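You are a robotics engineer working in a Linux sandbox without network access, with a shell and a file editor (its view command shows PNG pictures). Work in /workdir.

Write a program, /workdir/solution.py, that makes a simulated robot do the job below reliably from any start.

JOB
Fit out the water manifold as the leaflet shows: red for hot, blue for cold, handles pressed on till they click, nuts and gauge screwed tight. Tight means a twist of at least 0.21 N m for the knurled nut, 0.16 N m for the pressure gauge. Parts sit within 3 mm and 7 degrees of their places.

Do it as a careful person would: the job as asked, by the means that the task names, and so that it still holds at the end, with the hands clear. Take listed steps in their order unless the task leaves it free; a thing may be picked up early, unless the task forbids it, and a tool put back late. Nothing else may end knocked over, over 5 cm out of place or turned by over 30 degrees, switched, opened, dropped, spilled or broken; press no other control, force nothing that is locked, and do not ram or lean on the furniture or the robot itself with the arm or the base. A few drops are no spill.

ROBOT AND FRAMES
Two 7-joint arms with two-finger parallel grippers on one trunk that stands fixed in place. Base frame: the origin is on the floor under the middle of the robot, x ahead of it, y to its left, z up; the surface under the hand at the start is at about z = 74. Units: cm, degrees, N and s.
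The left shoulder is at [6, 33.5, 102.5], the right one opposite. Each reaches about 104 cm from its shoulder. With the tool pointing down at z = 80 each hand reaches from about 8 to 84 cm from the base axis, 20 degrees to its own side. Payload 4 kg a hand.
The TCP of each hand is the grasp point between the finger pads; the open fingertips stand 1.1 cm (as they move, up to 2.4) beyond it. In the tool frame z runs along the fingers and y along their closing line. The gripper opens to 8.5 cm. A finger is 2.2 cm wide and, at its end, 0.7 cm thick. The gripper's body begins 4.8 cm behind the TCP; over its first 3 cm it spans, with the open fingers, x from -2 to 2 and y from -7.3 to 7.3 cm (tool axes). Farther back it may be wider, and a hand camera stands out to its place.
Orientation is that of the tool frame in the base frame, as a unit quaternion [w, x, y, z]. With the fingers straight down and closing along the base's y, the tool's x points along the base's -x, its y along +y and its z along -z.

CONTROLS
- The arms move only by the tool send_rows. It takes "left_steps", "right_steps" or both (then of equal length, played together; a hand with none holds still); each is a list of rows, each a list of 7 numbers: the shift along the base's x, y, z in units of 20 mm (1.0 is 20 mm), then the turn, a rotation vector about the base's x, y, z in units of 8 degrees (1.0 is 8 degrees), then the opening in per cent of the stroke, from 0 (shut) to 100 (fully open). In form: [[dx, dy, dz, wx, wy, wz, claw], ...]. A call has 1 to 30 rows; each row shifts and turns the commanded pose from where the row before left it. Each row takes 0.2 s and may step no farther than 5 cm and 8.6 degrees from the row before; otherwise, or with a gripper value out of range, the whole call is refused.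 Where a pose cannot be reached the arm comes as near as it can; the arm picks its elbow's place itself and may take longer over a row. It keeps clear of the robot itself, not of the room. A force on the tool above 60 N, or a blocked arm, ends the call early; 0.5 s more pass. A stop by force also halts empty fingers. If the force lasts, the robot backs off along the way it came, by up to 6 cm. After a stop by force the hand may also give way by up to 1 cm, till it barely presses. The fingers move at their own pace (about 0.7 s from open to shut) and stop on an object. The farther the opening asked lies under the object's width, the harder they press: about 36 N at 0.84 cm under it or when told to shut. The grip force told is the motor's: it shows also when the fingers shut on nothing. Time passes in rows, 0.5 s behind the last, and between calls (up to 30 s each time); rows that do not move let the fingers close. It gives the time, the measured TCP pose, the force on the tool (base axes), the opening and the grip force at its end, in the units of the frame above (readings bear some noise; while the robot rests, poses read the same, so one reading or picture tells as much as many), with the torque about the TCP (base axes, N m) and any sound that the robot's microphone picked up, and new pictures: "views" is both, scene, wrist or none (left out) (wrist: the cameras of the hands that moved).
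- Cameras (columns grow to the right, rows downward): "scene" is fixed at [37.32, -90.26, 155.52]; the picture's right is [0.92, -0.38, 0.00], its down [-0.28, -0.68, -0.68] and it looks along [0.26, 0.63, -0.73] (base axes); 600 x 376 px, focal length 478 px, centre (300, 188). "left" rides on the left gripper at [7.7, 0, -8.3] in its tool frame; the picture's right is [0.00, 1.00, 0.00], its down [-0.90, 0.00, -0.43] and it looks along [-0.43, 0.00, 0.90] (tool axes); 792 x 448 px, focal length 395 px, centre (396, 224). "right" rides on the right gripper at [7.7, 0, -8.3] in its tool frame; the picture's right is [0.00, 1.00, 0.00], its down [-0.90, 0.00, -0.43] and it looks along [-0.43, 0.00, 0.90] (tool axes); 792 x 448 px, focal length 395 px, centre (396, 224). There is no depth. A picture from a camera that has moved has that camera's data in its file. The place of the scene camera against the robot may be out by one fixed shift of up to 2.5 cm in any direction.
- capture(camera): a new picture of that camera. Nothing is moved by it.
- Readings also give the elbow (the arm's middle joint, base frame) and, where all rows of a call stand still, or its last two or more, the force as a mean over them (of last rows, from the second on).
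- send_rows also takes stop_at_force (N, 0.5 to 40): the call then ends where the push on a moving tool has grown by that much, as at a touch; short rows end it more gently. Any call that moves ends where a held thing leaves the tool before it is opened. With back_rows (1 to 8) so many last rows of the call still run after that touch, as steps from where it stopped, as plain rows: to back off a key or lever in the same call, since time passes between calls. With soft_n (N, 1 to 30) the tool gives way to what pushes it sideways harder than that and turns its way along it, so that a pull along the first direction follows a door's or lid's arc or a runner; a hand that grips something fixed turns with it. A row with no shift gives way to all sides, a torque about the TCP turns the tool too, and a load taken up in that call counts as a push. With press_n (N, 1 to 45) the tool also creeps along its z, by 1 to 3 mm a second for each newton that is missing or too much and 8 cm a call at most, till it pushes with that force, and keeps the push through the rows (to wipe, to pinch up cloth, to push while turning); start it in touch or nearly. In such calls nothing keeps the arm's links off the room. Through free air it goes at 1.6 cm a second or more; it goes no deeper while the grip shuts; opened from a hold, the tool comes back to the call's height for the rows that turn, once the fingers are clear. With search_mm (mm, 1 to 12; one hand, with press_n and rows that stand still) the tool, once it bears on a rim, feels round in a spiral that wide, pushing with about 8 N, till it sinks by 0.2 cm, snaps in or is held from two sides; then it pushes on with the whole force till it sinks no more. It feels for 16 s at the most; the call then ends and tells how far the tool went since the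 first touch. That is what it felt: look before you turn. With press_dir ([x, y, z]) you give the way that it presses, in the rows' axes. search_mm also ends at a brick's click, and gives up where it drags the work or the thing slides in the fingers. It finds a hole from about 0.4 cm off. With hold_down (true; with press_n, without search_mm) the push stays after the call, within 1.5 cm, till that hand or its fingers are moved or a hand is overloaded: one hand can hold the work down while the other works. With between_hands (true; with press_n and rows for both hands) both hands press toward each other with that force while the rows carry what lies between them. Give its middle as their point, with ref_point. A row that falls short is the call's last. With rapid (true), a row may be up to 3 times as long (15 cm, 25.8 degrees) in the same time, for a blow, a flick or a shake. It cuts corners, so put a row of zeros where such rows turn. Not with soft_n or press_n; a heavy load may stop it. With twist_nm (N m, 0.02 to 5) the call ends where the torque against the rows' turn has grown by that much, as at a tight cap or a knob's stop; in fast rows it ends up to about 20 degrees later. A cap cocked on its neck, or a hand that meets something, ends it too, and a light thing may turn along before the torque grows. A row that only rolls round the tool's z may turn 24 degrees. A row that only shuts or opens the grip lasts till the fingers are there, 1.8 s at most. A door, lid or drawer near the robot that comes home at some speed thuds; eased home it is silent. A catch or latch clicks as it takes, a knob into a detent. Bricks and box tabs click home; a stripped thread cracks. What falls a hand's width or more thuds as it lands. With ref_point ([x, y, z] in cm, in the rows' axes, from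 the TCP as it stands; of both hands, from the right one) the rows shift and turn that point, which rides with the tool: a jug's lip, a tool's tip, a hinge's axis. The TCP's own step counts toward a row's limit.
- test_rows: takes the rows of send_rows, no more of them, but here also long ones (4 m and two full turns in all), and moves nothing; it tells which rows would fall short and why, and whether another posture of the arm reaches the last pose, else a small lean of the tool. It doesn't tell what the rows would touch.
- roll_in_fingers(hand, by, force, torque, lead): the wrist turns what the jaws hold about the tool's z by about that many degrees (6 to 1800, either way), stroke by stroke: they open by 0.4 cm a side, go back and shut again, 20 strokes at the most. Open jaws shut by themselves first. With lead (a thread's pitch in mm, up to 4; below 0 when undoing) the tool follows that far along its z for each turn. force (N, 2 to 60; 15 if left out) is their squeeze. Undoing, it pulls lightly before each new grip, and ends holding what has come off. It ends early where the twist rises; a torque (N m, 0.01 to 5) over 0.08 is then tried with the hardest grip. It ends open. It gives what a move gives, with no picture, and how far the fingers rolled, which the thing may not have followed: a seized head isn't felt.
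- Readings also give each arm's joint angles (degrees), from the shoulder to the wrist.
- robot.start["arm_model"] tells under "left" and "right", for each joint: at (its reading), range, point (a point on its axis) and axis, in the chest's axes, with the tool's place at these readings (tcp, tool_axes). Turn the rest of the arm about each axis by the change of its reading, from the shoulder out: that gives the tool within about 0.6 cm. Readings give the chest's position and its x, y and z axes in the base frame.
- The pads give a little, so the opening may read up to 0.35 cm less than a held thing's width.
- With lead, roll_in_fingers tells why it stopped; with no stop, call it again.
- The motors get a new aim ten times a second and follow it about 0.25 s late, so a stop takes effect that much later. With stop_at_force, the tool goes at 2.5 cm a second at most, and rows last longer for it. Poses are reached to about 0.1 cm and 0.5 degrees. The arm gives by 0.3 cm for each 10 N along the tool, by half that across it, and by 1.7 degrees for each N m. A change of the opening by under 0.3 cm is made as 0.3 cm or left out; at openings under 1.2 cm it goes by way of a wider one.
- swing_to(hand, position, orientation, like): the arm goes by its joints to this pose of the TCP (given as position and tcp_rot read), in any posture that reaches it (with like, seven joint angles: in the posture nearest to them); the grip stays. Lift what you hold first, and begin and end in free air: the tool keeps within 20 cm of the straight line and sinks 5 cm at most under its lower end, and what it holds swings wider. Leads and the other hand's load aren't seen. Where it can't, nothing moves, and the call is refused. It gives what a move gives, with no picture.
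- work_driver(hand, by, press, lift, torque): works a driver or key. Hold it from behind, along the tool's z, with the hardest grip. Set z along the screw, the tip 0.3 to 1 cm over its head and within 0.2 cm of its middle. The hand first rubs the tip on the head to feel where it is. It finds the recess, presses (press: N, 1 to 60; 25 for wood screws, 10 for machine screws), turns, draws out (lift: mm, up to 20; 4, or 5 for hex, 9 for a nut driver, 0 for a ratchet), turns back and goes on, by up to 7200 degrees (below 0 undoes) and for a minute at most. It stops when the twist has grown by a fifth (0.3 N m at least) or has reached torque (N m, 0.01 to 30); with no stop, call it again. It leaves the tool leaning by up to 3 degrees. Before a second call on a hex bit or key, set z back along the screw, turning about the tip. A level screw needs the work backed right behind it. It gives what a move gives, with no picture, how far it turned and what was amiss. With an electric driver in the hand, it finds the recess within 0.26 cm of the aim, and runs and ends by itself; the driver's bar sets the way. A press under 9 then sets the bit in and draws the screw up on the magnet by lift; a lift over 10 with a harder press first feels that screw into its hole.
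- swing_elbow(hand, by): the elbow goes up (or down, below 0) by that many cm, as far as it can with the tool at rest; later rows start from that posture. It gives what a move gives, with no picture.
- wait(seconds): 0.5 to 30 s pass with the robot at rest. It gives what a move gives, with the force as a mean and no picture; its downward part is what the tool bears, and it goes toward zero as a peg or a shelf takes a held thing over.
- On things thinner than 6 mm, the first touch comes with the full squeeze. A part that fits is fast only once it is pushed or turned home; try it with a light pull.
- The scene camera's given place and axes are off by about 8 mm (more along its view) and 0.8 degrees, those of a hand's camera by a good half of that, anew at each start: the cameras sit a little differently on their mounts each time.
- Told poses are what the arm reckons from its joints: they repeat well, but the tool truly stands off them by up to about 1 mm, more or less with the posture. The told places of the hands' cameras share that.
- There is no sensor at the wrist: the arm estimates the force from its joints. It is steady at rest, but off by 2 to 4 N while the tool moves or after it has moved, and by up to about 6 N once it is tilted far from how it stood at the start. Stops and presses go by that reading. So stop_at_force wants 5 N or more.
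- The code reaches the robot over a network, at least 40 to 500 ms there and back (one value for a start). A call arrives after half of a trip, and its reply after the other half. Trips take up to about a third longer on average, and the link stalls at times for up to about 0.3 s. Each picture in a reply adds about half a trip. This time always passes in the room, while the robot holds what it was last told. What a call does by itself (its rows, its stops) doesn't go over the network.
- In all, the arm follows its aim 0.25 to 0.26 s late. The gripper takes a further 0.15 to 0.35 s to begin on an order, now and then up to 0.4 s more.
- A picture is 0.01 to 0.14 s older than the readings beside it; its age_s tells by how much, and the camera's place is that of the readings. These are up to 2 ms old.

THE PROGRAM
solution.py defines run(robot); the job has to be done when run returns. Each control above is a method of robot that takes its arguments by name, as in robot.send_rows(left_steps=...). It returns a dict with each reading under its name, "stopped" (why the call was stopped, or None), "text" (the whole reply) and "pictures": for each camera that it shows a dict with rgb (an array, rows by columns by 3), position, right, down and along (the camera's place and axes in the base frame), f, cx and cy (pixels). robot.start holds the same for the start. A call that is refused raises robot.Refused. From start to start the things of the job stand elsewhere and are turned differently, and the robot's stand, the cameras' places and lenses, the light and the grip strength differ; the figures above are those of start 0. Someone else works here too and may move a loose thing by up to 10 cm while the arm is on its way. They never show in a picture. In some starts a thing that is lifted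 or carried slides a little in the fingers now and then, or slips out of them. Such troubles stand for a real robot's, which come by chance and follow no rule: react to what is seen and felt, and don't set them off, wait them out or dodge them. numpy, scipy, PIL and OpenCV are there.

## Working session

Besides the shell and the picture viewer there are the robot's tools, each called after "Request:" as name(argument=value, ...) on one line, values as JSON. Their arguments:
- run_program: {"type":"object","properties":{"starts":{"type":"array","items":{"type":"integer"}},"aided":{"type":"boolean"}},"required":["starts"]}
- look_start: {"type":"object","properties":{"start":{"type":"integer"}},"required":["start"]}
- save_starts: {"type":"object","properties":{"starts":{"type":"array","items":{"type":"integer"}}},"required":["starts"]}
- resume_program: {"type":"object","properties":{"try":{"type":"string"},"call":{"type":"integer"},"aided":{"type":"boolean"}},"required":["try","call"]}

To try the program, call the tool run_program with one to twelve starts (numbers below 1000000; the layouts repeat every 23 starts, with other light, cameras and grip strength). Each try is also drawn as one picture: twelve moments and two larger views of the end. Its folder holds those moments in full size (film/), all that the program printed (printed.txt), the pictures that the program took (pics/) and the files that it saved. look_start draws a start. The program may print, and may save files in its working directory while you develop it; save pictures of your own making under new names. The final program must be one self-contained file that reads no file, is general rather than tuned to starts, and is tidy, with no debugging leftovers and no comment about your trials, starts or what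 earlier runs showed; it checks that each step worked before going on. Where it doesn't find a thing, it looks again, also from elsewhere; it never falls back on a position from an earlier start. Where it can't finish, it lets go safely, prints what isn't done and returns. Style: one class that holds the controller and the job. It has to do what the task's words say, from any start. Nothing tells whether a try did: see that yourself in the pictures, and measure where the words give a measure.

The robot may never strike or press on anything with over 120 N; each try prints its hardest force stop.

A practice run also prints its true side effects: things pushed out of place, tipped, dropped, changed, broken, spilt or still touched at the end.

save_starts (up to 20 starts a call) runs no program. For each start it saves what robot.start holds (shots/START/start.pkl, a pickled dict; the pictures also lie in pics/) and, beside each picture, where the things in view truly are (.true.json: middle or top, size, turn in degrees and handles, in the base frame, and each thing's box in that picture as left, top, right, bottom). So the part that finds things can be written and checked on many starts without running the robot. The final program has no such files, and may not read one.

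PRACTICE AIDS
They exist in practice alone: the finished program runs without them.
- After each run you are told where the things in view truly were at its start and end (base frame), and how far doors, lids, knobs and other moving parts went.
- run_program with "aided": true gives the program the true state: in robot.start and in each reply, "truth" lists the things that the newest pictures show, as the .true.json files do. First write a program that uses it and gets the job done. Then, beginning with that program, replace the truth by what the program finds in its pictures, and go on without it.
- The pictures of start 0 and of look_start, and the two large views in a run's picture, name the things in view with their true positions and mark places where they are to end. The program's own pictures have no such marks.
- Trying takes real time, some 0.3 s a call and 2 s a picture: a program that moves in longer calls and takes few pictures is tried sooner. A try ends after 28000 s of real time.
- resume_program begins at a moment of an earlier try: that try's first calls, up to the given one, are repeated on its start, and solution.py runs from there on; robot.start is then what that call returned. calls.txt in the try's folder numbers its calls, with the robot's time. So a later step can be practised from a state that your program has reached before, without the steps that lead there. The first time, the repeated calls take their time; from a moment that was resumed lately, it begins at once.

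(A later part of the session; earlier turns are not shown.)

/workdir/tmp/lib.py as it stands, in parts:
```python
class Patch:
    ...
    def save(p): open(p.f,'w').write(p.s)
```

View /workdir/runs/036_start400/film.png

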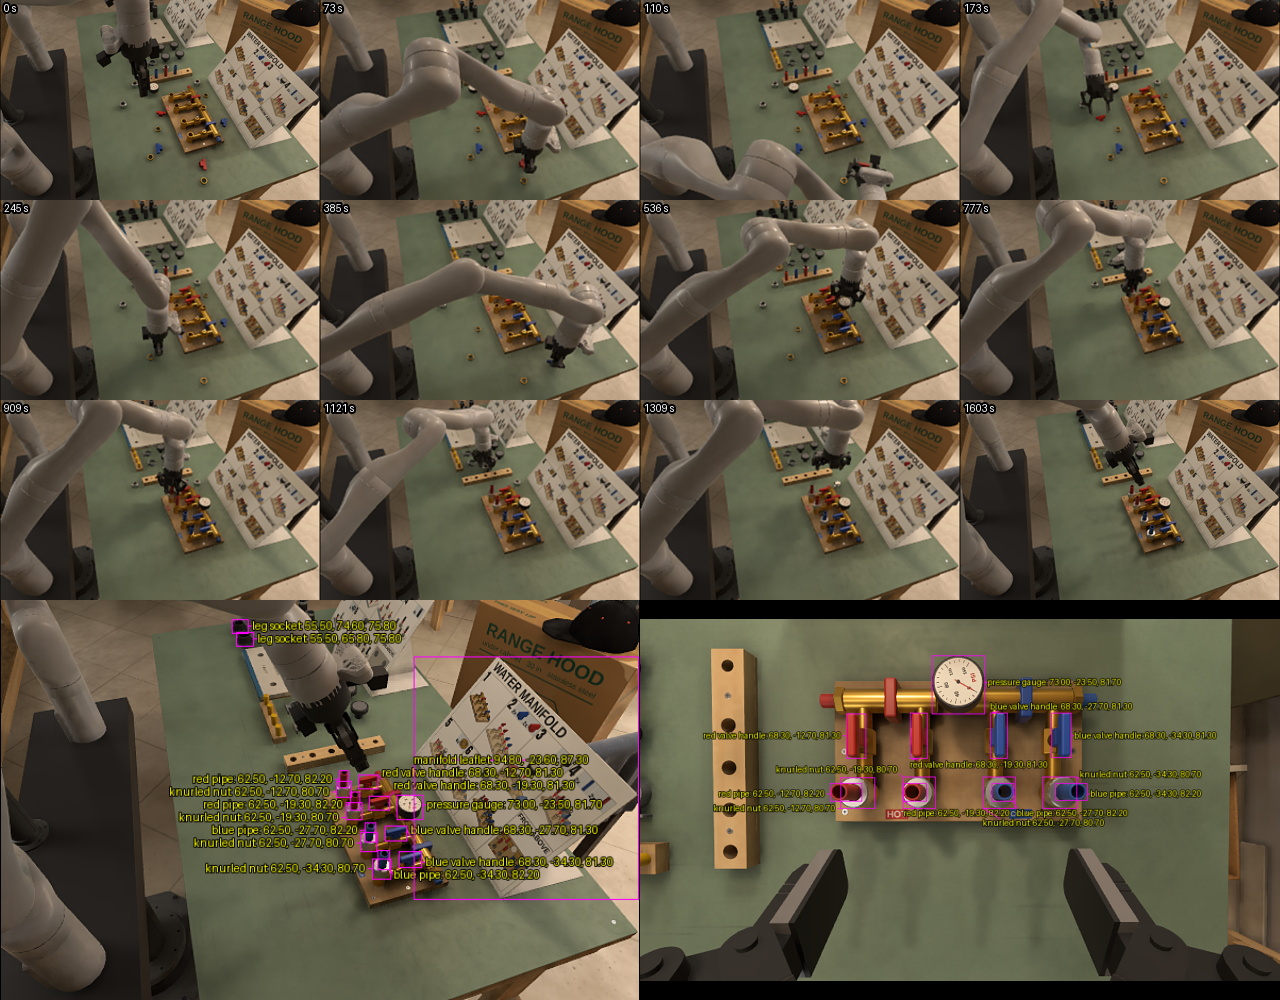

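View /workdir/runs/036_start411/film.png

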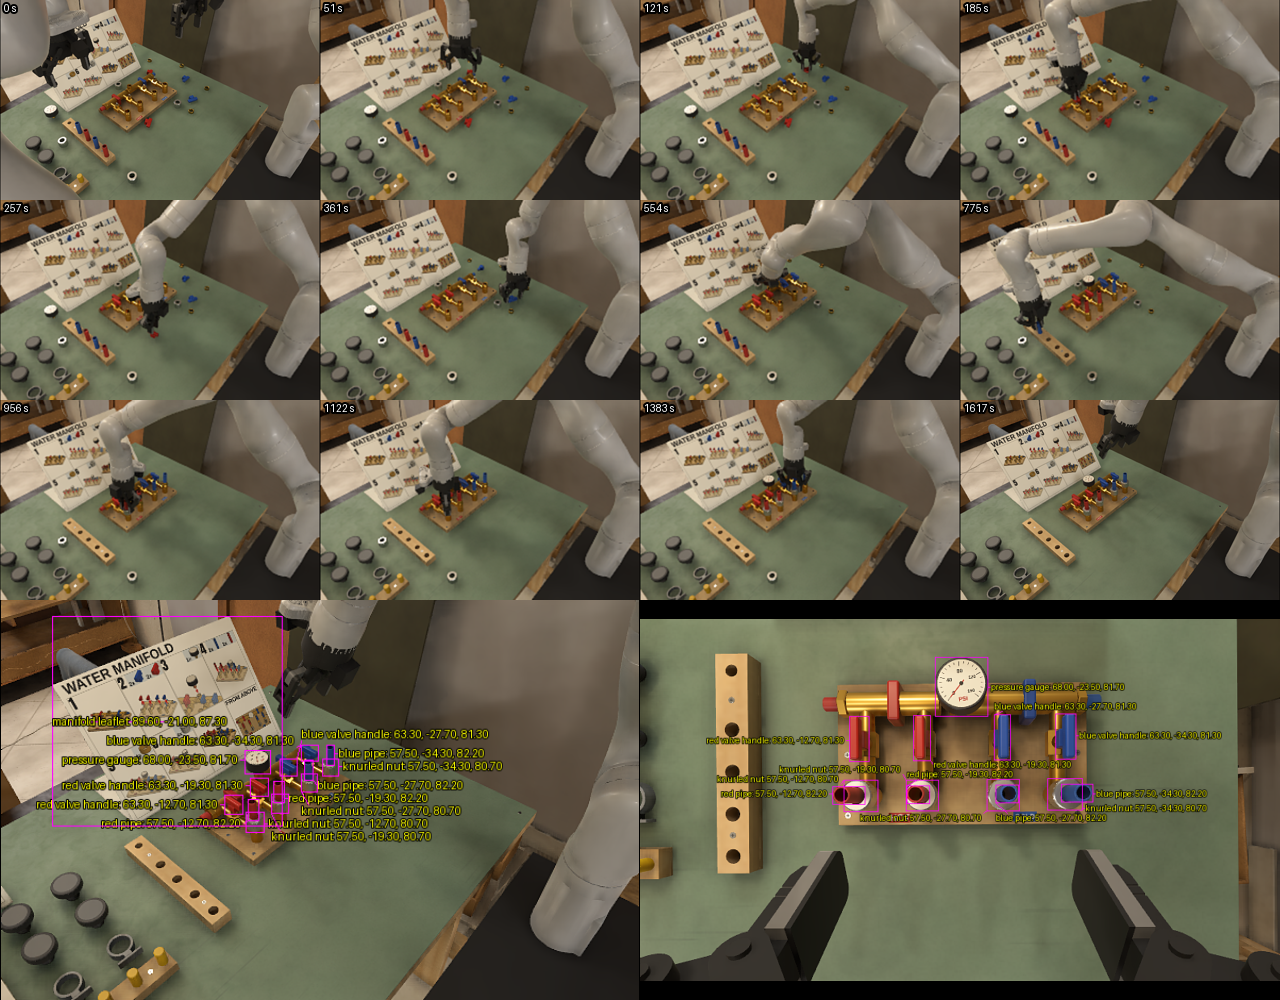

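```bash
cd /workdir; grep -n "roll_in_fingers" runs/036_start411/calls.txt | tr '\n' ';'; echo; grep -n "roll_in_fingers" runs/036_start400/calls.txt | tr '\n' ';'; echo; ls runs/036_start400/pics | grep png | tr '\n' ' '; echo; ls runs/036_start411/pics | grep png | tr '\n' ' '; echo; cat runs/036_start411/pics/005_right.json | head -40; grep -n "def " solution.py | head -150
```

```text
295:295 651.5 s roll_in_fingers;300:300 662.2 s roll_in_fingers;311:311 696.7 s roll_in_fingers;479:479 1010.8 s roll_in_fingers;485:485 1022.6 s roll_in_fingers;495:495 1047.8 s roll_in_fingers;500:500 1058.5 s roll_in_fingers;510:510 1088.2 s roll_in_fingers;515:515 1099.7 s roll_in_fingers;525:525 1129.2 s roll_in_fingers;531:531 1148.5 s roll_in_fingers;590:590 1303.7 s roll_in_fingers;644:644 1455.2 s roll_in_fingers;699:699 1611.3 s roll_in_fingers;
252:252 552.7 s roll_in_fingers;431:431 905.5 s roll_in_fingers;436:436 917.4 s roll_in_fingers;446:446 939.3 s roll_in_fingers;452:452 960.0 s roll_in_fingers;508:508 1110.9 s roll_in_fingers;566:566 1274.8 s roll_in_fingers;700:700 1597.3 s roll_in_fingers;
000_left.png 000_right.png 000_scene.png 005_right.png 006_right.png 007_right.png 009_right.png 010_right.png 011_right.png 013_right.png 014_right.png 015_right.png 017_right.png 018_right.png 020_right.png 023_right.png 037_right.png 055_right.png 078_right.png 079_right.png 094_right.png 113_right.png 128_right.png 130_right.png 147_right.png 162_right.png 180_right.png 181_right.png 196_right.png 214_right.png 234_right.png 235_right.png 297_right.png 298_right.png 313_right.png 314_right.png 330_right.png 331_right.png 344_right.png 345_right.png 357_right.png 358_right.png 372_right.png 373_right.png 385_right.png 386_right.png 401_right.png 402_right.png 418_right.png 419_right.png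 508_right.png 509_right.png 566_right.png 567_right.png 627_right.png 628_right.png 640_right.png 641_right.png 642_right.png 643_right.png 646_right.png 648_right.png 649_right.png 662_right.png 664_right.png 665_right.png 666_right.png 681_right.png 683_right.png 684_right.png 686_right.png 700_right.png 702_right.png 703_right.png 704_right.png 765_right.png 
000_left.png 000_right.png 000_scene.png 005_right.png 006_right.png 007_right.png 009_right.png 010_right.png 011_right.png 013_right.png 014_right.png 015_right.png 017_right.png 018_right.png 020_right.png 023_right.png 024_right.png 026_right.png 029_right.png 031_right.png 033_right.png 034_right.png 037_right.png 038_right.png 040_right.png 055_right.png 076_right.png 094_right.png 095_right.png 109_right.png 127_right.png 146_right.png 147_right.png 183_right.png 184_right.png 185_right.png 187_right.png 203_right.png 218_right.png 237_right.png 238_right.png 252_right.png 270_right.png 286_right.png 287_right.png 361_right.png 362_right.png 375_right.png 376_right.png 392_right.png 393_right.png 407_right.png 408_right.png 420_right.png 421_right.png 435_right.png 436_right.png 449_right.png 450_right.png 463_right.png 464_right.png 478_right.png 479_right.png 590_right.png 591_right.png 651_right.png 652_right.png 708_right.png 709_right.png 764_right.png 
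{"position": [41.71, -46.7, 109.89], "right": [-0.3428, -0.9394, -0.0032], "down": [-0.9393, 0.3427, 0.0152], "along": [-0.0132, 0.0083, -0.9999], "f": 394.8, "cx": 396.0, "cy": 224.0, "age_s": 0.107}40:def turn(axis, degrees):
48:def tool_axes(yaw, pitch):
52:def looking_down(eye, yaw):
57:def wrap(degrees):
61:def azimuth(vector):
65:def quaternion(axes):
69:def tip_length(width):
74:def box(x0, x1, y0, y1, z0, z1):
78:def rounded_box(x, y, z0, z1, bevel):
82:def circle(radius, z, x=0.0, y=0.0, count=32):
87:def cylinder(radius, z0, z1, x=0.0, y=0.0):
91:def rectangle(x0, x1, y0, y1, z):
95:def finger_boxes(width):
110:def surface_points(boxes, spacing):
122:def hand_points(*widths):
133:def posture(place, yaw, pitch, longest=72.6):
149:def manifold_solids():
159:def painted_solids(side):
165:def manifold_rims():
176:def rings(z, *radii):
180:def tilts(axis, *angles):
230:def placed(thing, points):
235:def corners(part):
239:def lean(part):
243:def topples(part):
249:def visible_solids(part):
260:def posed(part, **changes):
264:def resting(part, height):
269:def disc(radius):
273:def widened(layer, radius):
278:def opened(cells, radius):
283:def cell_of(points):
290:def upper_hull(x, y):
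301:def footprint(points):
311:    def __init__(self, robot):
328:    def tcp(self):
332:    def axes(self):
336:    def width(self):
340:    def yaw(self):
347:    def pitch(self):
351:    def shoulder_flipped(self):
355:    def pose(self):
358:    def rows_along(self, path, stride=4.5, sweep=8.0):
374:    def still(self, count):
377:    def play(self, rows, views="none", **options):
392:    def move(self, path, stride=4.5, **options):
398:    def settle_at(self, pose, tolerance=0.05):
407:    def lower(self, pose, force, stride=0.3):
414:    def press(self, force, **options):
419:    def rise_to(self, height):
424:    def set_opening(self, width):
428:    def route(self, goal, width=None):
463:    def travel(self, goal, width=None, **options):
484:    def take_easy_posture(self):
495:    def park_left_arm(self):
501:    def look(self, path=()):
506:    def view(self):
511:    def make_view(self, picture, tcp, width):
522:    def camera(self, view):
525:    def project(self, view, points):
531:    def paint(image, pixels, value):
537:    def sample(image, pixels):
544:    def chroma(view):
548:    def learn_table_colour(self, views):
558:    def colours(self, view):
580:    def plan_view(self, views, height):
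588:    def outline(self, view, thing):
625:    def in_sight(self, points, eye, heights=None):
632:    def nearest_edges(view, pixels, normals, reach, shade):
651:    def fit(self, thing, views, spread, reaches, frame=None, calibrate=False):
687:    def edge_support(self, thing, view):
698:    def ray(self, view, pixels, height):
704:    def silhouette(self, view, solids):
711:    def unhidden(self, view):
719:    def mask(self, view, colour):
739:    def blobs(self, view, colour):
754:    def views_of(self, point, views, most=4):
768:    def overlap(self, part, view):
791:    def judge(self, part, views):
798:    def likeness(self, part, views):
807:            def on_ring(image, radius, z):
822:    def explain(self, blob, pictures):
834:        def witnesses(point):
837:        def guesses(kind, tilt, floor=None):
854:        def scored(part, handicap):
883:    def detect(self, views):
906:    def survey(self, stations):
911:    def spot_manifold(self, views):
930:    def view_manifold(self):
935:    def measure_manifold(self, views):
947:    def read_labels(self, views):
956:    def map_scene(self, views):
976:    def raise_map(heights, solid):
980:    def map_clutter(self, views):
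995:    def under(parts, margin):
999:    def heights(self, parts=None):
1007:    def study_scene(self):
1029:    def refit(self, part, views):
1034:    def missing(self):
1039:    def take_stock(self, views, least=SURE):
1059:    def view_channels(self, channels=CHANNELS):
1068:    def look_around(self, point, least=SURE):
1086:    def clear_up(self, doubts, least=SURE):
1098:    def look_everywhere(self, least=SURE):
1105:    def room(self, parts):
1110:    def all_but(self, *parts):
1113:    def mates(self, site):
1117:    def outlook(self, part):
1123:    def clear(room, squeeze, pose, widths):
1133:    def grip_on(part, yaw, pitch, aside=0.0):
1153:    def distrust(self, part, yaw, pitch):
1158:    def holds(self, part, room, anyhow=False):
1188:    def pinches(self, part, room):
1223:    def carried(hold, yaw, pitch, centre):
1229:    def way_onto(self, site, hold, room):
1248:    def free_spots(self, room, start, end):
1262:    def ways_down(self, hold, swing, spots, room):
1277:    def swings(hold):
1286:    def plan(self, part, stage, site=None, away=None):
1297:        def serves(then):
1307:        def way(hold):
1324:    def plan_clearing(self, part):
1326:        def best_cost(*gone):
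1341:    def plan_drag(self, part):
1371:    def plan_rescue(self):
1383:    def next_plan(self, site):
1400:    def in_hand(self):
1404:    def pose_for(self, centre, yaw, pitch):
1408:    def pick(self, plan):
1441:    def drag(self, plan):
1452:    def release(self, play):
1458:    def set_down(self, pose, tries=3):
1474:    def put_back(self, tries=3):
1483:    def put_on(self, site, pose):
1509:    def stroke(self, site, play, longest):
1526:    def screw(self, site):
1532:        def at(yaw, pitch, ahead=0.0):
1536:        def regrip(yaw, pitch):
1546:        def tighten(torque):
1568:    def sites(self):
1570:        def site(kind, colour, x, y):
1579:    def evidence(self, part, view):
1591:    def in_place(self, site):
1599:    def finish(self, site):
1617:    def carry_out(self, plan, site=None):
1648:    def recover(self, trouble=None):
1662:    def let_down(self):
1668:    def install(self, site):
1684:    def install_all(self, kind):
1692:    def do_job(self):
```

```bash
cd /workdir; sed -n 1,38p solution.py; sed -n 186,228p solution.py; sed -n 1400,1722p solution.py
```

```text
"""Fits out the water manifold as its leaflet shows, with the right arm and its camera.

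Lengths are in cm and angles in degrees. A tool pose is a TCP position, a yaw and a pitch: the
fingers always close along a level line, and a positive pitch turns the camera underneath.
"""
from collections import Counter
from contextlib import suppress
from functools import lru_cache
from itertools import chain, islice, product, takewhile
from types import SimpleNamespace as Record

import cv2
import numpy as np
from scipy.spatial.transform import Rotation

UP = np.array([0.0, 0.0, 1.0])
TABLE = 74.0
SHOULDER = np.array([6.0, -33.5, 102.5])
UPPER_ARM, FOREARM, WRIST_TO_TCP = 42.1, 31.4, 30.95
HOME, EASY_POSTURE = np.array([45.0, -40.0, 106.0]), [-9.0, 15.0, 0.0, 90.0, 0.0, 75.0, 0.0]
CAMERA_PLACE = np.array([7.7, 0.0, -8.27])
CAMERA_AXES = np.array([[0.0, -0.9029, -0.4298], [1.0, 0.0, 0.0], [0.0, -0.4298, 0.9029]])

HIDDEN, GREEN, RED, BLUE, WARM, GREY, WHITE, DARK = range(8)

# The map of the work area.
CELL = 0.25
MAP_X, MAP_Y = np.meshgrid(np.arange(15, 115, CELL), np.arange(-75, 45, CELL), indexing="ij")

# Where the camera goes to look over the table: reach and bearing from the shoulder.
WORK_AREA = ((38, -20), (58, -18), (76, -16), (76, 3), (76, 24), (58, 32), (56, 6), (36, 30))
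FRONT_EDGE = ((42, 55), (31, 35), (30, 0))

# The manifold's frame: origin on the table between the outlets, x to the header, y along it.
BRANCHES, CHANNELS = (10.8, 4.2, -4.2, -10.8), (7.5, 0.0, -7.5)
BOARD_TOP, OUTLET_TOP, STEM_TOP = 1.8, 6.45, 6.87
STEM_X, PORT_X = 5.82, 10.53

# ways in which it can lie on a level top, "area" is what it covers in a picture (cm2).
SHAPES = {
    "slab": Record(solids=manifold_solids()[:1], rims=[], shade=0.0),
    "board": Record(solids=[], rims=manifold_rims()[0], shade=0.3),
    "manifold": Record(solids=[], rims=sum(manifold_rims(), []), shade=0.3),
    "handle": Record(solids=[box(-2.2, 2.2, -0.5, 0.5, 0.05, 1.25), box(-0.95, 0.95, -0.8, 0.8, -1.25, 0.05)],
                     rims=[], shade=0.05, rests=tilts("x", 103, 0, 180) + tilts("y", 37), area=(2.5, 14)),
    "gauge": Record(solids=[cylinder(2.5, 0.3, 2.3), cylinder(0.8, -0.9, 0.3), cylinder(0.62, -2.3, -0.9)],
                    rims=rings(2.3, 2.25), shade=0.3, rests=tilts("x", 0, 52, 90, 180), area=(7, 36)),
    "pipe": Record(solids=[cylinder(0.8, -3.5, 3.5)], rims=[], shade=0.05, rests=tilts("x", 0, 90), area=(1.5, 18)),
    "ferrule": Record(solids=[cylinder(1.09, -0.5, 0.5)], rims=rings(0.5, 0.85) + rings(-0.5, 0.85),
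                      shade=0.2, rests=tilts("x", 0, 90), area=(1.2, 7.5)),
    "nut": Record(solids=[cylinder(1.58, -1.2, 1.2)], rims=rings(1.2, 0.86) + rings(-1.2, 1.25),
                  shade=0.4, rests=tilts("x", 0, 90, 180), area=(3, 17)),
}
COLOURS = {"red": (RED,), "blue": (BLUE,), "brass": (WARM,), "plain": (GREY, WHITE, DARK)}
KINDS = {"red": ("handle", "pipe"), "blue": ("handle", "pipe"), "brass": ("ferrule",), "plain": ("nut", "gauge")}
RACK_FLOOR, RACK_TOP, CLUTTER_TOP = 0.6, 3.0, 6.5

# How each part is handled. "grip": the height on it that the pads take, "depth": how far the tips
# reach past that, "slant": the most that the tool may lean from its axis when it is fitted, "seat":
# its middle's height once put on, "entry": how far above that it first meets its mate, "leeway": how
# far short of its seat it is surely on, "screw": how far it then goes down its thread, "twists": the
# torque to tighten it with, and the least that will do if the pads slip at that (N m).
PARTS = {
    "handle": Record(grip=0.65, depth=0.5, slant=0, seat=7.3, entry=0.82, leeway=0.45, screw=0, twists=()),
    "gauge": Record(grip=1.3, depth=1.0, slant=45, seat=8.2, entry=0.55, leeway=0.42, screw=0.5, twists=(0.4, 0.28)),
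    "pipe": Record(grip=2.2, depth=1.2, slant=50, seat=8.2, entry=1.75, leeway=0.9, screw=0, twists=()),
    "ferrule": Record(grip=0.15, depth=0.5, slant=50, seat=7.0, entry=5.2, leeway=0.9, screw=0, twists=()),
    "nut": Record(grip=0.5, depth=0.7, slant=50, seat=7.2, entry=5.7, leeway=0.6, screw=0.5, twists=(0.45, 0.32)),
}
THREAD_PITCH = 0.165

# Scores of a find: worth a try if there is no better one, good enough, beyond doubt.
LIKELY, SURE, CERTAIN = 0.52, 0.66, 0.78

# Ever tighter ways to take a part: the room kept round the pads and round the rest of the hand,
# and how much wider than the part the fingers open.
SQUEEZES = (Record(pads=0.5, body=0.75, play=1.6, cost=0.0), Record(pads=0.25, body=0.5, play=0.9, cost=1.5),
            Record(pads=0.0, body=0.25, play=0.6, cost=5.0))
BARELY = Record(pads=0.0, body=0.0, play=0.4, cost=7.0)
PITCHES = (0, -4, -8, -12, -16, -24, -32, -39, -45, -50, -54, -58, 8, 16, 24, 32, 39, 45)

    def in_hand(self):
        """The held part in the base frame."""
        return posed(self.held, centre=self.tcp + self.axes @ self.held.centre, axes=self.axes @ self.held.axes)

    def pose_for(self, centre, yaw, pitch):
        """The tool pose that brings the held part's middle to a point."""
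        return centre - tool_axes(yaw, pitch) @ self.held.centre, yaw, pitch

    def pick(self, plan):
        """Takes a part, after a last look at it. Returns whether it is in the hand."""
        hold = plan.hold
        _, yaw, pitch = hold.pose
        retry = any(np.linalg.norm(centre - plan.part.centre) < 0.6 for centre, _ in self.misses)
        self.travel(hold.pose, hold.opening, views="wrist")
        self.misses.append((plan.part.centre, hold.pose))
        part = self.refit(hold.part, [self.view()])
        unsure = part.score < LIKELY - 0.05 or np.linalg.norm(part.centre - hold.part.centre) > 0.6
        if unsure and not retry:
            return False
        if unsure or pitch > 20:
            part = hold.part
        if part.kind == "handle" or 6 < lean(part) < 174:
            yaw += azimuth((part.axes @ hold.part.axes.T)[:, 0])
        (aim, _, _), _ = self.carried(hold, yaw, pitch, part.centre)
        self.move([(np.r_[aim[:2], self.tcp[2]], yaw, pitch)])
        if self.lower((aim + 0.3 * UP, yaw, pitch), 10, stride=0.5):
            return False
        self.settle_at((aim, yaw, pitch))
        place, axes = self.tcp, self.axes
        self.set_opening(0)
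        least, most = (0.7, hold.opening) if hold.skew else (hold.width - 0.45, hold.width + 0.35)
        if self.reading["stopped"] or not least < self.width < most:
            self.set_opening(hold.opening)
            return False
        centre = (part.centre - place) @ axes
        centre[1] -= (aim - place) @ axes[:, 1]
        self.held = posed(part, centre=centre, axes=axes.T @ part.axes, width=self.width)
        self.loose = [other for other in self.loose if other is not plan.part]
        self.misses.pop()
        return True

    def drag(self, plan):
        """Slides a part along with a fingertip."""
        start, yaw, pitch = plan.pose
        self.travel(plan.pose, plan.opening)
        self.misses.append((plan.part.centre, plan.pose))
        if not self.lower((start + 0.4 * UP, yaw, pitch), 8, stride=0.5):
            self.lower((start - 0.6 * plan.pressed * UP, yaw, pitch), 5, stride=0.12)
            push = {"press_n": 6, "press_dir": [0, 0, -1]} if plan.pressed else {}
            self.play(self.rows_along([(self.tcp + plan.shift, yaw, pitch)], 0.4), stop_at_force=15, **push)
        self.rise_to(self.tcp[2] + 2)

    def release(self, play):
        part = self.in_hand()
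        self.held = None
        self.set_opening(part.width + play)
        return part

    def set_down(self, pose, tries=3):
        """Sets the held part down on the table, elsewhere if something has come to lie there."""
        self.travel(pose)
        place, yaw, pitch = pose
        axes = tool_axes(yaw, pitch)
        place = place + UP * (TABLE - corners(posed(self.held, centre=place + axes @ self.held.centre,
                                                    axes=axes @ self.held.axes))[:, 2].min())
        if not self.lower((place + 0.5 * UP, yaw, pitch), 8, stride=0.5):
            self.lower((place - 0.15 * UP, yaw, pitch), 6, stride=0.12)
        if self.tcp[2] > place[2] + 0.6 and tries > 1:
            self.clutter = self.clutter | self.under([self.in_hand()], 1.5)
            self.rise_to(self.tcp[2] + CLUTTER_TOP)
            self.put_back(tries - 1)
        else:
            self.loose.append(posed(resting(self.release(1.2), TABLE), level=True))

    def put_back(self, tries=3):
        """Sets the held part down on a bare place nearby, to take it afresh."""
        room = self.room(self.all_but())
        hold = Record(part=self.in_hand(), pose=(self.tcp + 0.2 * UP, self.yaw, self.pitch), width=self.width)
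        way = next(self.ways_down(hold, 0.0, self.free_spots(room, self.tcp, self.tcp), room), None)
        if way is None:
            raise RuntimeError("there is no place to set it down")
        self.set_down(way[1], tries)

    def put_on(self, site, pose):
        """Brings the held part onto its place and pushes it home; returns whether it went there."""
        kind = PARTS[site.kind]
        seat, yaw, pitch = self.pose_for(site.centre, *pose[1:])
        self.travel(pose)
        self.heard = ""
        for _ in range(2):
            self.settle_at((seat + UP * (kind.entry + 0.7), yaw, pitch))
            self.lower((seat - 0.1 * UP, yaw, pitch), 7, stride=0.25)
            if site.kind == "handle":
                self.press(35, **({"search_mm": 4} if self.tcp[2] > seat[2] + kind.leeway else {}))
                for _ in range(2):
                    if "snap" not in self.heard:
                        self.press(45)
                if "snap" in self.heard:
                    return True
            else:
                if self.tcp[2] > seat[2] + 0.25:
                    self.press(10, search_mm=5)
                if self.tcp[2] > seat[2] + 0.3:
                    self.lower((np.r_[self.tcp[:2], seat[2] - 0.1], yaw, pitch), 9)
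                if self.tcp[2] < seat[2] + kind.leeway:
                    return True
            self.rise_to(seat[2] + kind.entry + 0.7)
        return False

    def stroke(self, site, play, longest):
        """The least pitch, and the yaws from first to last, of a good stroke that screws a part in."""
        room, middle = self.room(self.all_but(*self.mates(site))), 180 + azimuth(site.centre - SHOULDER)
        best = (0.0, [])
        for pitch in (0, -3, -6, -10, -15, -20):
            run, runs = [], [[]]
            for yaw in middle + np.arange(105, -106, -15):
                place, width, _ = self.grip_on(site, yaw, pitch)
                pose = (place, yaw, pitch)
                free = posture(*pose)[1] < np.inf and self.clear(room, BARELY, pose, (width + play,))
                run = (run + [yaw])[-longest:] if free else []
                runs.append(run)
            run = max(runs, key=lambda run: (len(run), -abs(np.mean(run or 0) - middle - 30)))
            if len(run) > len(best[1]) + 2 * (len(best[1]) > 3):
                best = (pitch, run)
        return best if len(best[1]) > 2 else (0.0, [middle + 45, middle + 30, middle + 15])

    def screw(self, site):
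        """Screws a nut or the gauge in, stroke by stroke, and tightens it; returns whether it is tight."""
        kind = PARTS[site.kind]
        width, turned = self.grip_on(site, 0.0, 0.0)[1], 0.0
        (pitch, yaws), (last_pitch, last_yaws) = self.stroke(site, 0.5, 15), self.stroke(site, width / 2, 3)

        def at(yaw, pitch, ahead=0.0):
            depth = min(kind.screw, THREAD_PITCH * (turned + ahead) / 360)
            return self.grip_on(posed(site, centre=site.centre - UP * depth), yaw, pitch)[0], yaw, pitch

        def regrip(yaw, pitch):
            self.set_opening(width + 0.6)
            shares = np.linspace(0, 1, int(abs(yaw - self.yaw) / 30) + 2)
            self.move([at(self.yaw + share * (yaw - self.yaw), self.pitch + share * (pitch - self.pitch))
                       for share in shares], stride=1.0)
            self.settle_at(at(yaw, pitch), 0.08)
            self.set_opening(width - 0.3)
            if abs(self.width - width) > 0.35:
                raise RuntimeError(f"the {site.kind} is not between the fingers")

        def tighten(torque):
            regrip(last_yaws[0], last_pitch)
            self.reading = self.robot.roll_in_fingers(hand="right", by=30, force=40, torque=torque)
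            return "torque" in str(self.reading["stopped"])

        if np.linalg.norm(self.tcp - site.centre) > 4:
            self.travel(at(yaws[0], pitch), width + 1.0)
            self.lower(at(yaws[0], pitch), 8, stride=0.5)
        full, stops, tight = 360 * kind.screw / THREAD_PITCH, 0, False
        while not tight and turned < 2 * full and stops < 8:
            regrip(yaws[0], pitch)
            path = [at(yaw, pitch, yaws[0] - yaw) for yaw in yaws[1:]]
            stopped = self.play(self.rows_along(path, sweep=8.5), twist_nm=0.35)
            turned += yaws[0] - self.yaw
            stops += bool(stopped)
            if (stopped or turned > full) and (turned > 0.7 * full or stops > 4):
                tight = any(tighten(torque) for torque in kind.twists)
        self.set_opening(width + 0.6)
        return tight

    # ---------------------------------------------------------------- the job

    def sites(self):
        """What goes where, in the leaflet's order."""
        def site(kind, colour, x, y):
            return Record(kind=kind, colour=colour, axes=self.manifold.axes,
                          centre=placed(self.manifold, np.array([x, y, PARTS[kind].seat])))

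        sides = [("red" if y * self.hot_side > 0 else "blue", y) for y in BRANCHES]
        return ([site("handle", colour, STEM_X, y) for colour, y in sides] + [site("gauge", "plain", PORT_X, 0)]
                + [site("pipe", colour, 0, y) for colour, y in sides]
                + [site("ferrule", "brass", 0, y) for y in BRANCHES] + [site("nut", "plain", 0, y) for y in BRANCHES])

    def evidence(self, part, view):
        """How clearly a picture shows a part on its place: a nut by its steel top, a ferrule by hiding its pipe."""
        if part.kind == "nut":
            points, colours = placed(part, circle(1.3, 1.2)), COLOURS["plain"]
        elif part.kind == "ferrule":
            facing = turn("z", azimuth(self.camera(view)[0] - part.centre))
            points = part.centre + surface_points([(0.8, 0.8, -0.3, 0.3, -0.3, 0.3)], 0.1) @ facing.T
            colours = COLOURS["plain"] + COLOURS["brass"]
        else:
            return self.overlap(part, view)
        return np.isin(self.sample(self.colours(view), self.project(view, points)), colours).mean()

    def in_place(self, site):
        """Checks by a picture from close above that a part is on a site."""
        above = site.centre + 8.5 * UP
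        if np.linalg.norm((self.tcp - above)[:2]) > 4:
            self.travel((above, 180.0, 0.0), 6.0)
        self.rise_to(above[2] - 2)
        return self.evidence(site, self.look([(above, self.yaw, 0.0)])) > 0.4

    def finish(self, site):
        """Screws a part that has been put on tight, if it has a thread; returns whether it is then seen in place."""
        screw = PARTS[site.kind].screw
        part = posed(site, centre=site.centre - UP * screw, tight=not screw)
        for _ in range(3):
            self.fitted.append(part)
            try:
                part.tight = part.tight or self.screw(site)
            except self.troubles as trouble:
                self.recover(trouble)
            self.fitted.pop()
            if not self.in_place(part):
                return False
            if part.tight:
                break
        self.fitted.append(part)
        return True

    def carry_out(self, plan, site=None):
        """Makes a planned move, and finds the part again if that goes wrong; returns whether the part is now fitted."""
        lost_at = None
        try:
            if plan.stage == "drag":
                self.drag(plan)
                lost_at = plan.part.centre + plan.shift
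            elif not self.pick(plan):
                lost_at = plan.part.centre
            elif plan.stage != "fit":
                self.set_down(plan.pose)
                if plan.hold.skew or lean(plan.part) > (10 if plan.part.kind in ("ferrule", "nut") else 115):
                    lost_at = self.loose.pop().centre
            elif not self.put_on(site, plan.pose):
                self.put_back()
                lost_at = self.loose.pop().centre
            else:
                self.release(0.7)
        except self.troubles as trouble:
            lost_at = self.tcp
            self.recover(trouble)
            if plan.stage == "fit" and site.kind in ("ferrule", "nut") and self.in_place(site):
                lost_at = None
        if plan.stage == "fit" and lost_at is None:
            if self.finish(site):
                return True
            lost_at = site.centre
        if lost_at is not None:
            self.look_around(lost_at)
        return False

    def recover(self, trouble=None):
        """Gets the hand free and empty after a move that did not get through."""
        if self.held is None or self.width < 0.5:
            self.held = None
            self.set_opening(min(self.width + 0.6, 8.5))
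        with suppress(*self.troubles):
            self.rise_to(self.tcp[2] + 6)
            if str(trouble) == "out of reach":
                self.take_easy_posture()
        for let_go in (self.put_back, self.put_back, self.let_down):
            with suppress(*self.troubles):
                if self.held:
                    let_go()

    def let_down(self):
        """Lowers the held part straight down till it touches, and leaves it there."""
        self.lower((np.r_[self.tcp[:2], TABLE], self.yaw, self.pitch), 6)
        self.release(1.2)
        self.rise_to(self.tcp[2] + 6)

    def install(self, site):
        """Fits the part that belongs on a site; returns whether it is fitted."""
        searches = [SURE, LIKELY]
        for _ in range(12):
            try:
                plan = self.next_plan(site)
                if plan is None:
                    if not searches:
                        break
                    self.look_everywhere(searches.pop(0))
                elif self.carry_out(plan, site):
                    return True
            except self.troubles as trouble:
                self.recover(trouble)
        return False

    def install_all(self, kind):
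        """Fits the parts of one kind, coming back to any that another may have been in the way of."""
        underneath = {"ferrule": 1, "nut": 2}.get(kind, 0)
        sites = [site for site in self.open_sites if site.kind == kind]
        for site in sites + sites[:-1]:
            if len(self.mates(site)) == underneath and self.install(site):
                self.open_sites = [other for other in self.open_sites if other is not site]

    def do_job(self):
        self.study_scene()
        for _ in range(6):
            plan = self.plan_rescue()
            if plan is None:
                break
            with suppress(*self.troubles):
                self.carry_out(plan)
        for kind in list(PARTS) * 2:
            self.install_all(kind)

    def withdraw(self):
        """Takes the open hand clear, high above the work."""
        self.travel(looking_down(placed(self.manifold, np.array([0.0, 0.0, 40.0])), 180.0), 8.5)

    def run(self):
        try:
            self.do_job()
            self.withdraw()
        except self.troubles as trouble:
            print(f"Stopped: {trouble}")
            self.recover()
        for site in self.open_sites:
            print(f"Not done: the {site.colour} {site.kind} at {site.centre.round(1)}")
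        for part in self.fitted:
            if not part.tight:
                print(f"Not tight: the {part.kind} at {part.centre.round(1)}")


def run(robot):
    ManifoldFitter(robot).run()
```

```bash
cd /workdir; python3 - <<'E'
from PIL import Image, ImageDraw
names=['627','628','640','641','643','648','662','665','681','684','700','703']
W,H=528,299
sheet=Image.new('RGB',(W*3,H*4))
for i,n in enumerate(names):
    im=Image.open(f'runs/036_start400/pics/{n}_right.png').convert('RGB').resize((W,H))
    ImageDraw.Draw(im).text((5,5),n,fill=(255,255,0))
    sheet.paste(im,((i%3)*W,(i//3)*H))
sheet.save('/tmp/s400.png')
E
sed -n 560,650p runs/036_start400/calls.txt | tr '\n' ';'
```

```text
560 1251.8 s send_rows;561 1253.0 s send_rows;562 1258.6 s send_rows;563 1260.0 s send_rows;564 1261.2 s send_rows;565 1262.2 s send_rows;566 1274.8 s roll_in_fingers;567 1276.0 s send_rows;568 1277.1 s send_rows;569 1278.3 s send_rows;570 1281.3 s send_rows;571 1282.2 s send_rows;572 1284.0 s send_rows;573 1285.2 s send_rows;574 1286.4 s send_rows;575 1287.6 s send_rows;576 1289.0 s send_rows;577 1290.6 s send_rows;578 1292.2 s send_rows;579 1293.7 s send_rows;580 1294.9 s send_rows;581 1297.1 s send_rows;582 1298.3 s send_rows;583 1300.9 s send_rows;584 1304.6 s send_rows;585 1307.4 s send_rows;586 1309.1 s swing_elbow;587 1312.3 s send_rows;588 1313.9 s swing_elbow;589 1315.5 s send_rows;590 1320.5 s send_rows;591 1321.6 s send_rows;592 1323.6 s send_rows;593 1324.8 s send_rows;594 1326.0 s send_rows;595 1327.2 s send_rows;596 1328.6 s send_rows;597 1330.2 s send_rows;598 1334.6 s send_rows;599 1335.4 s send_rows;600 1337.2 s send_rows;601 1338.8 s send_rows;602 1339.6 s send_rows;603 1344.2 s send_rows;604 1345.5 s swing_elbow;605 1348.3 s send_rows;606 1351.2 s send_rows;607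 1357.6 s send_rows;608 1358.5 s send_rows;609 1360.7 s send_rows;610 1361.9 s send_rows;611 1363.1 s send_rows;612 1364.3 s send_rows;613 1365.1 s send_rows;614 1368.8 s swing_elbow;615 1373.0 s send_rows;616 1374.2 s send_rows;617 1376.0 s send_rows;618 1377.2 s send_rows;619 1378.4 s send_rows;620 1385.0 s send_rows;621 1387.2 s send_rows;622 1390.5 s swing_elbow;623 1393.3 s send_rows;624 1396.2 s send_rows;625 1400.9 s swing_elbow;626 1403.7 s send_rows;627 1404.7 s send_rows;628 1406.5 s send_rows;629 1407.7 s send_rows;630 1409.4 s send_rows;631 1410.2 s send_rows;632 1416.8 s send_rows;633 1418.0 s send_rows;634 1419.0 s send_rows;635 1420.8 s send_rows;636 1421.8 s send_rows;637 1422.6 s send_rows;638 1424.8 s swing_elbow;639 1431.4 s send_rows;640 1432.8 s send_rows;641 1435.3 s swing_elbow;642 1438.1 s send_rows;643 1441.0 s send_rows;644 1445.8 s send_rows;645 1446.7 s send_rows;646 1448.9 s send_rows;647 1450.1 s send_rows;648 1451.3 s send_rows;649 1452.5 s send_rows;650 1454.6 s send_rows;
```

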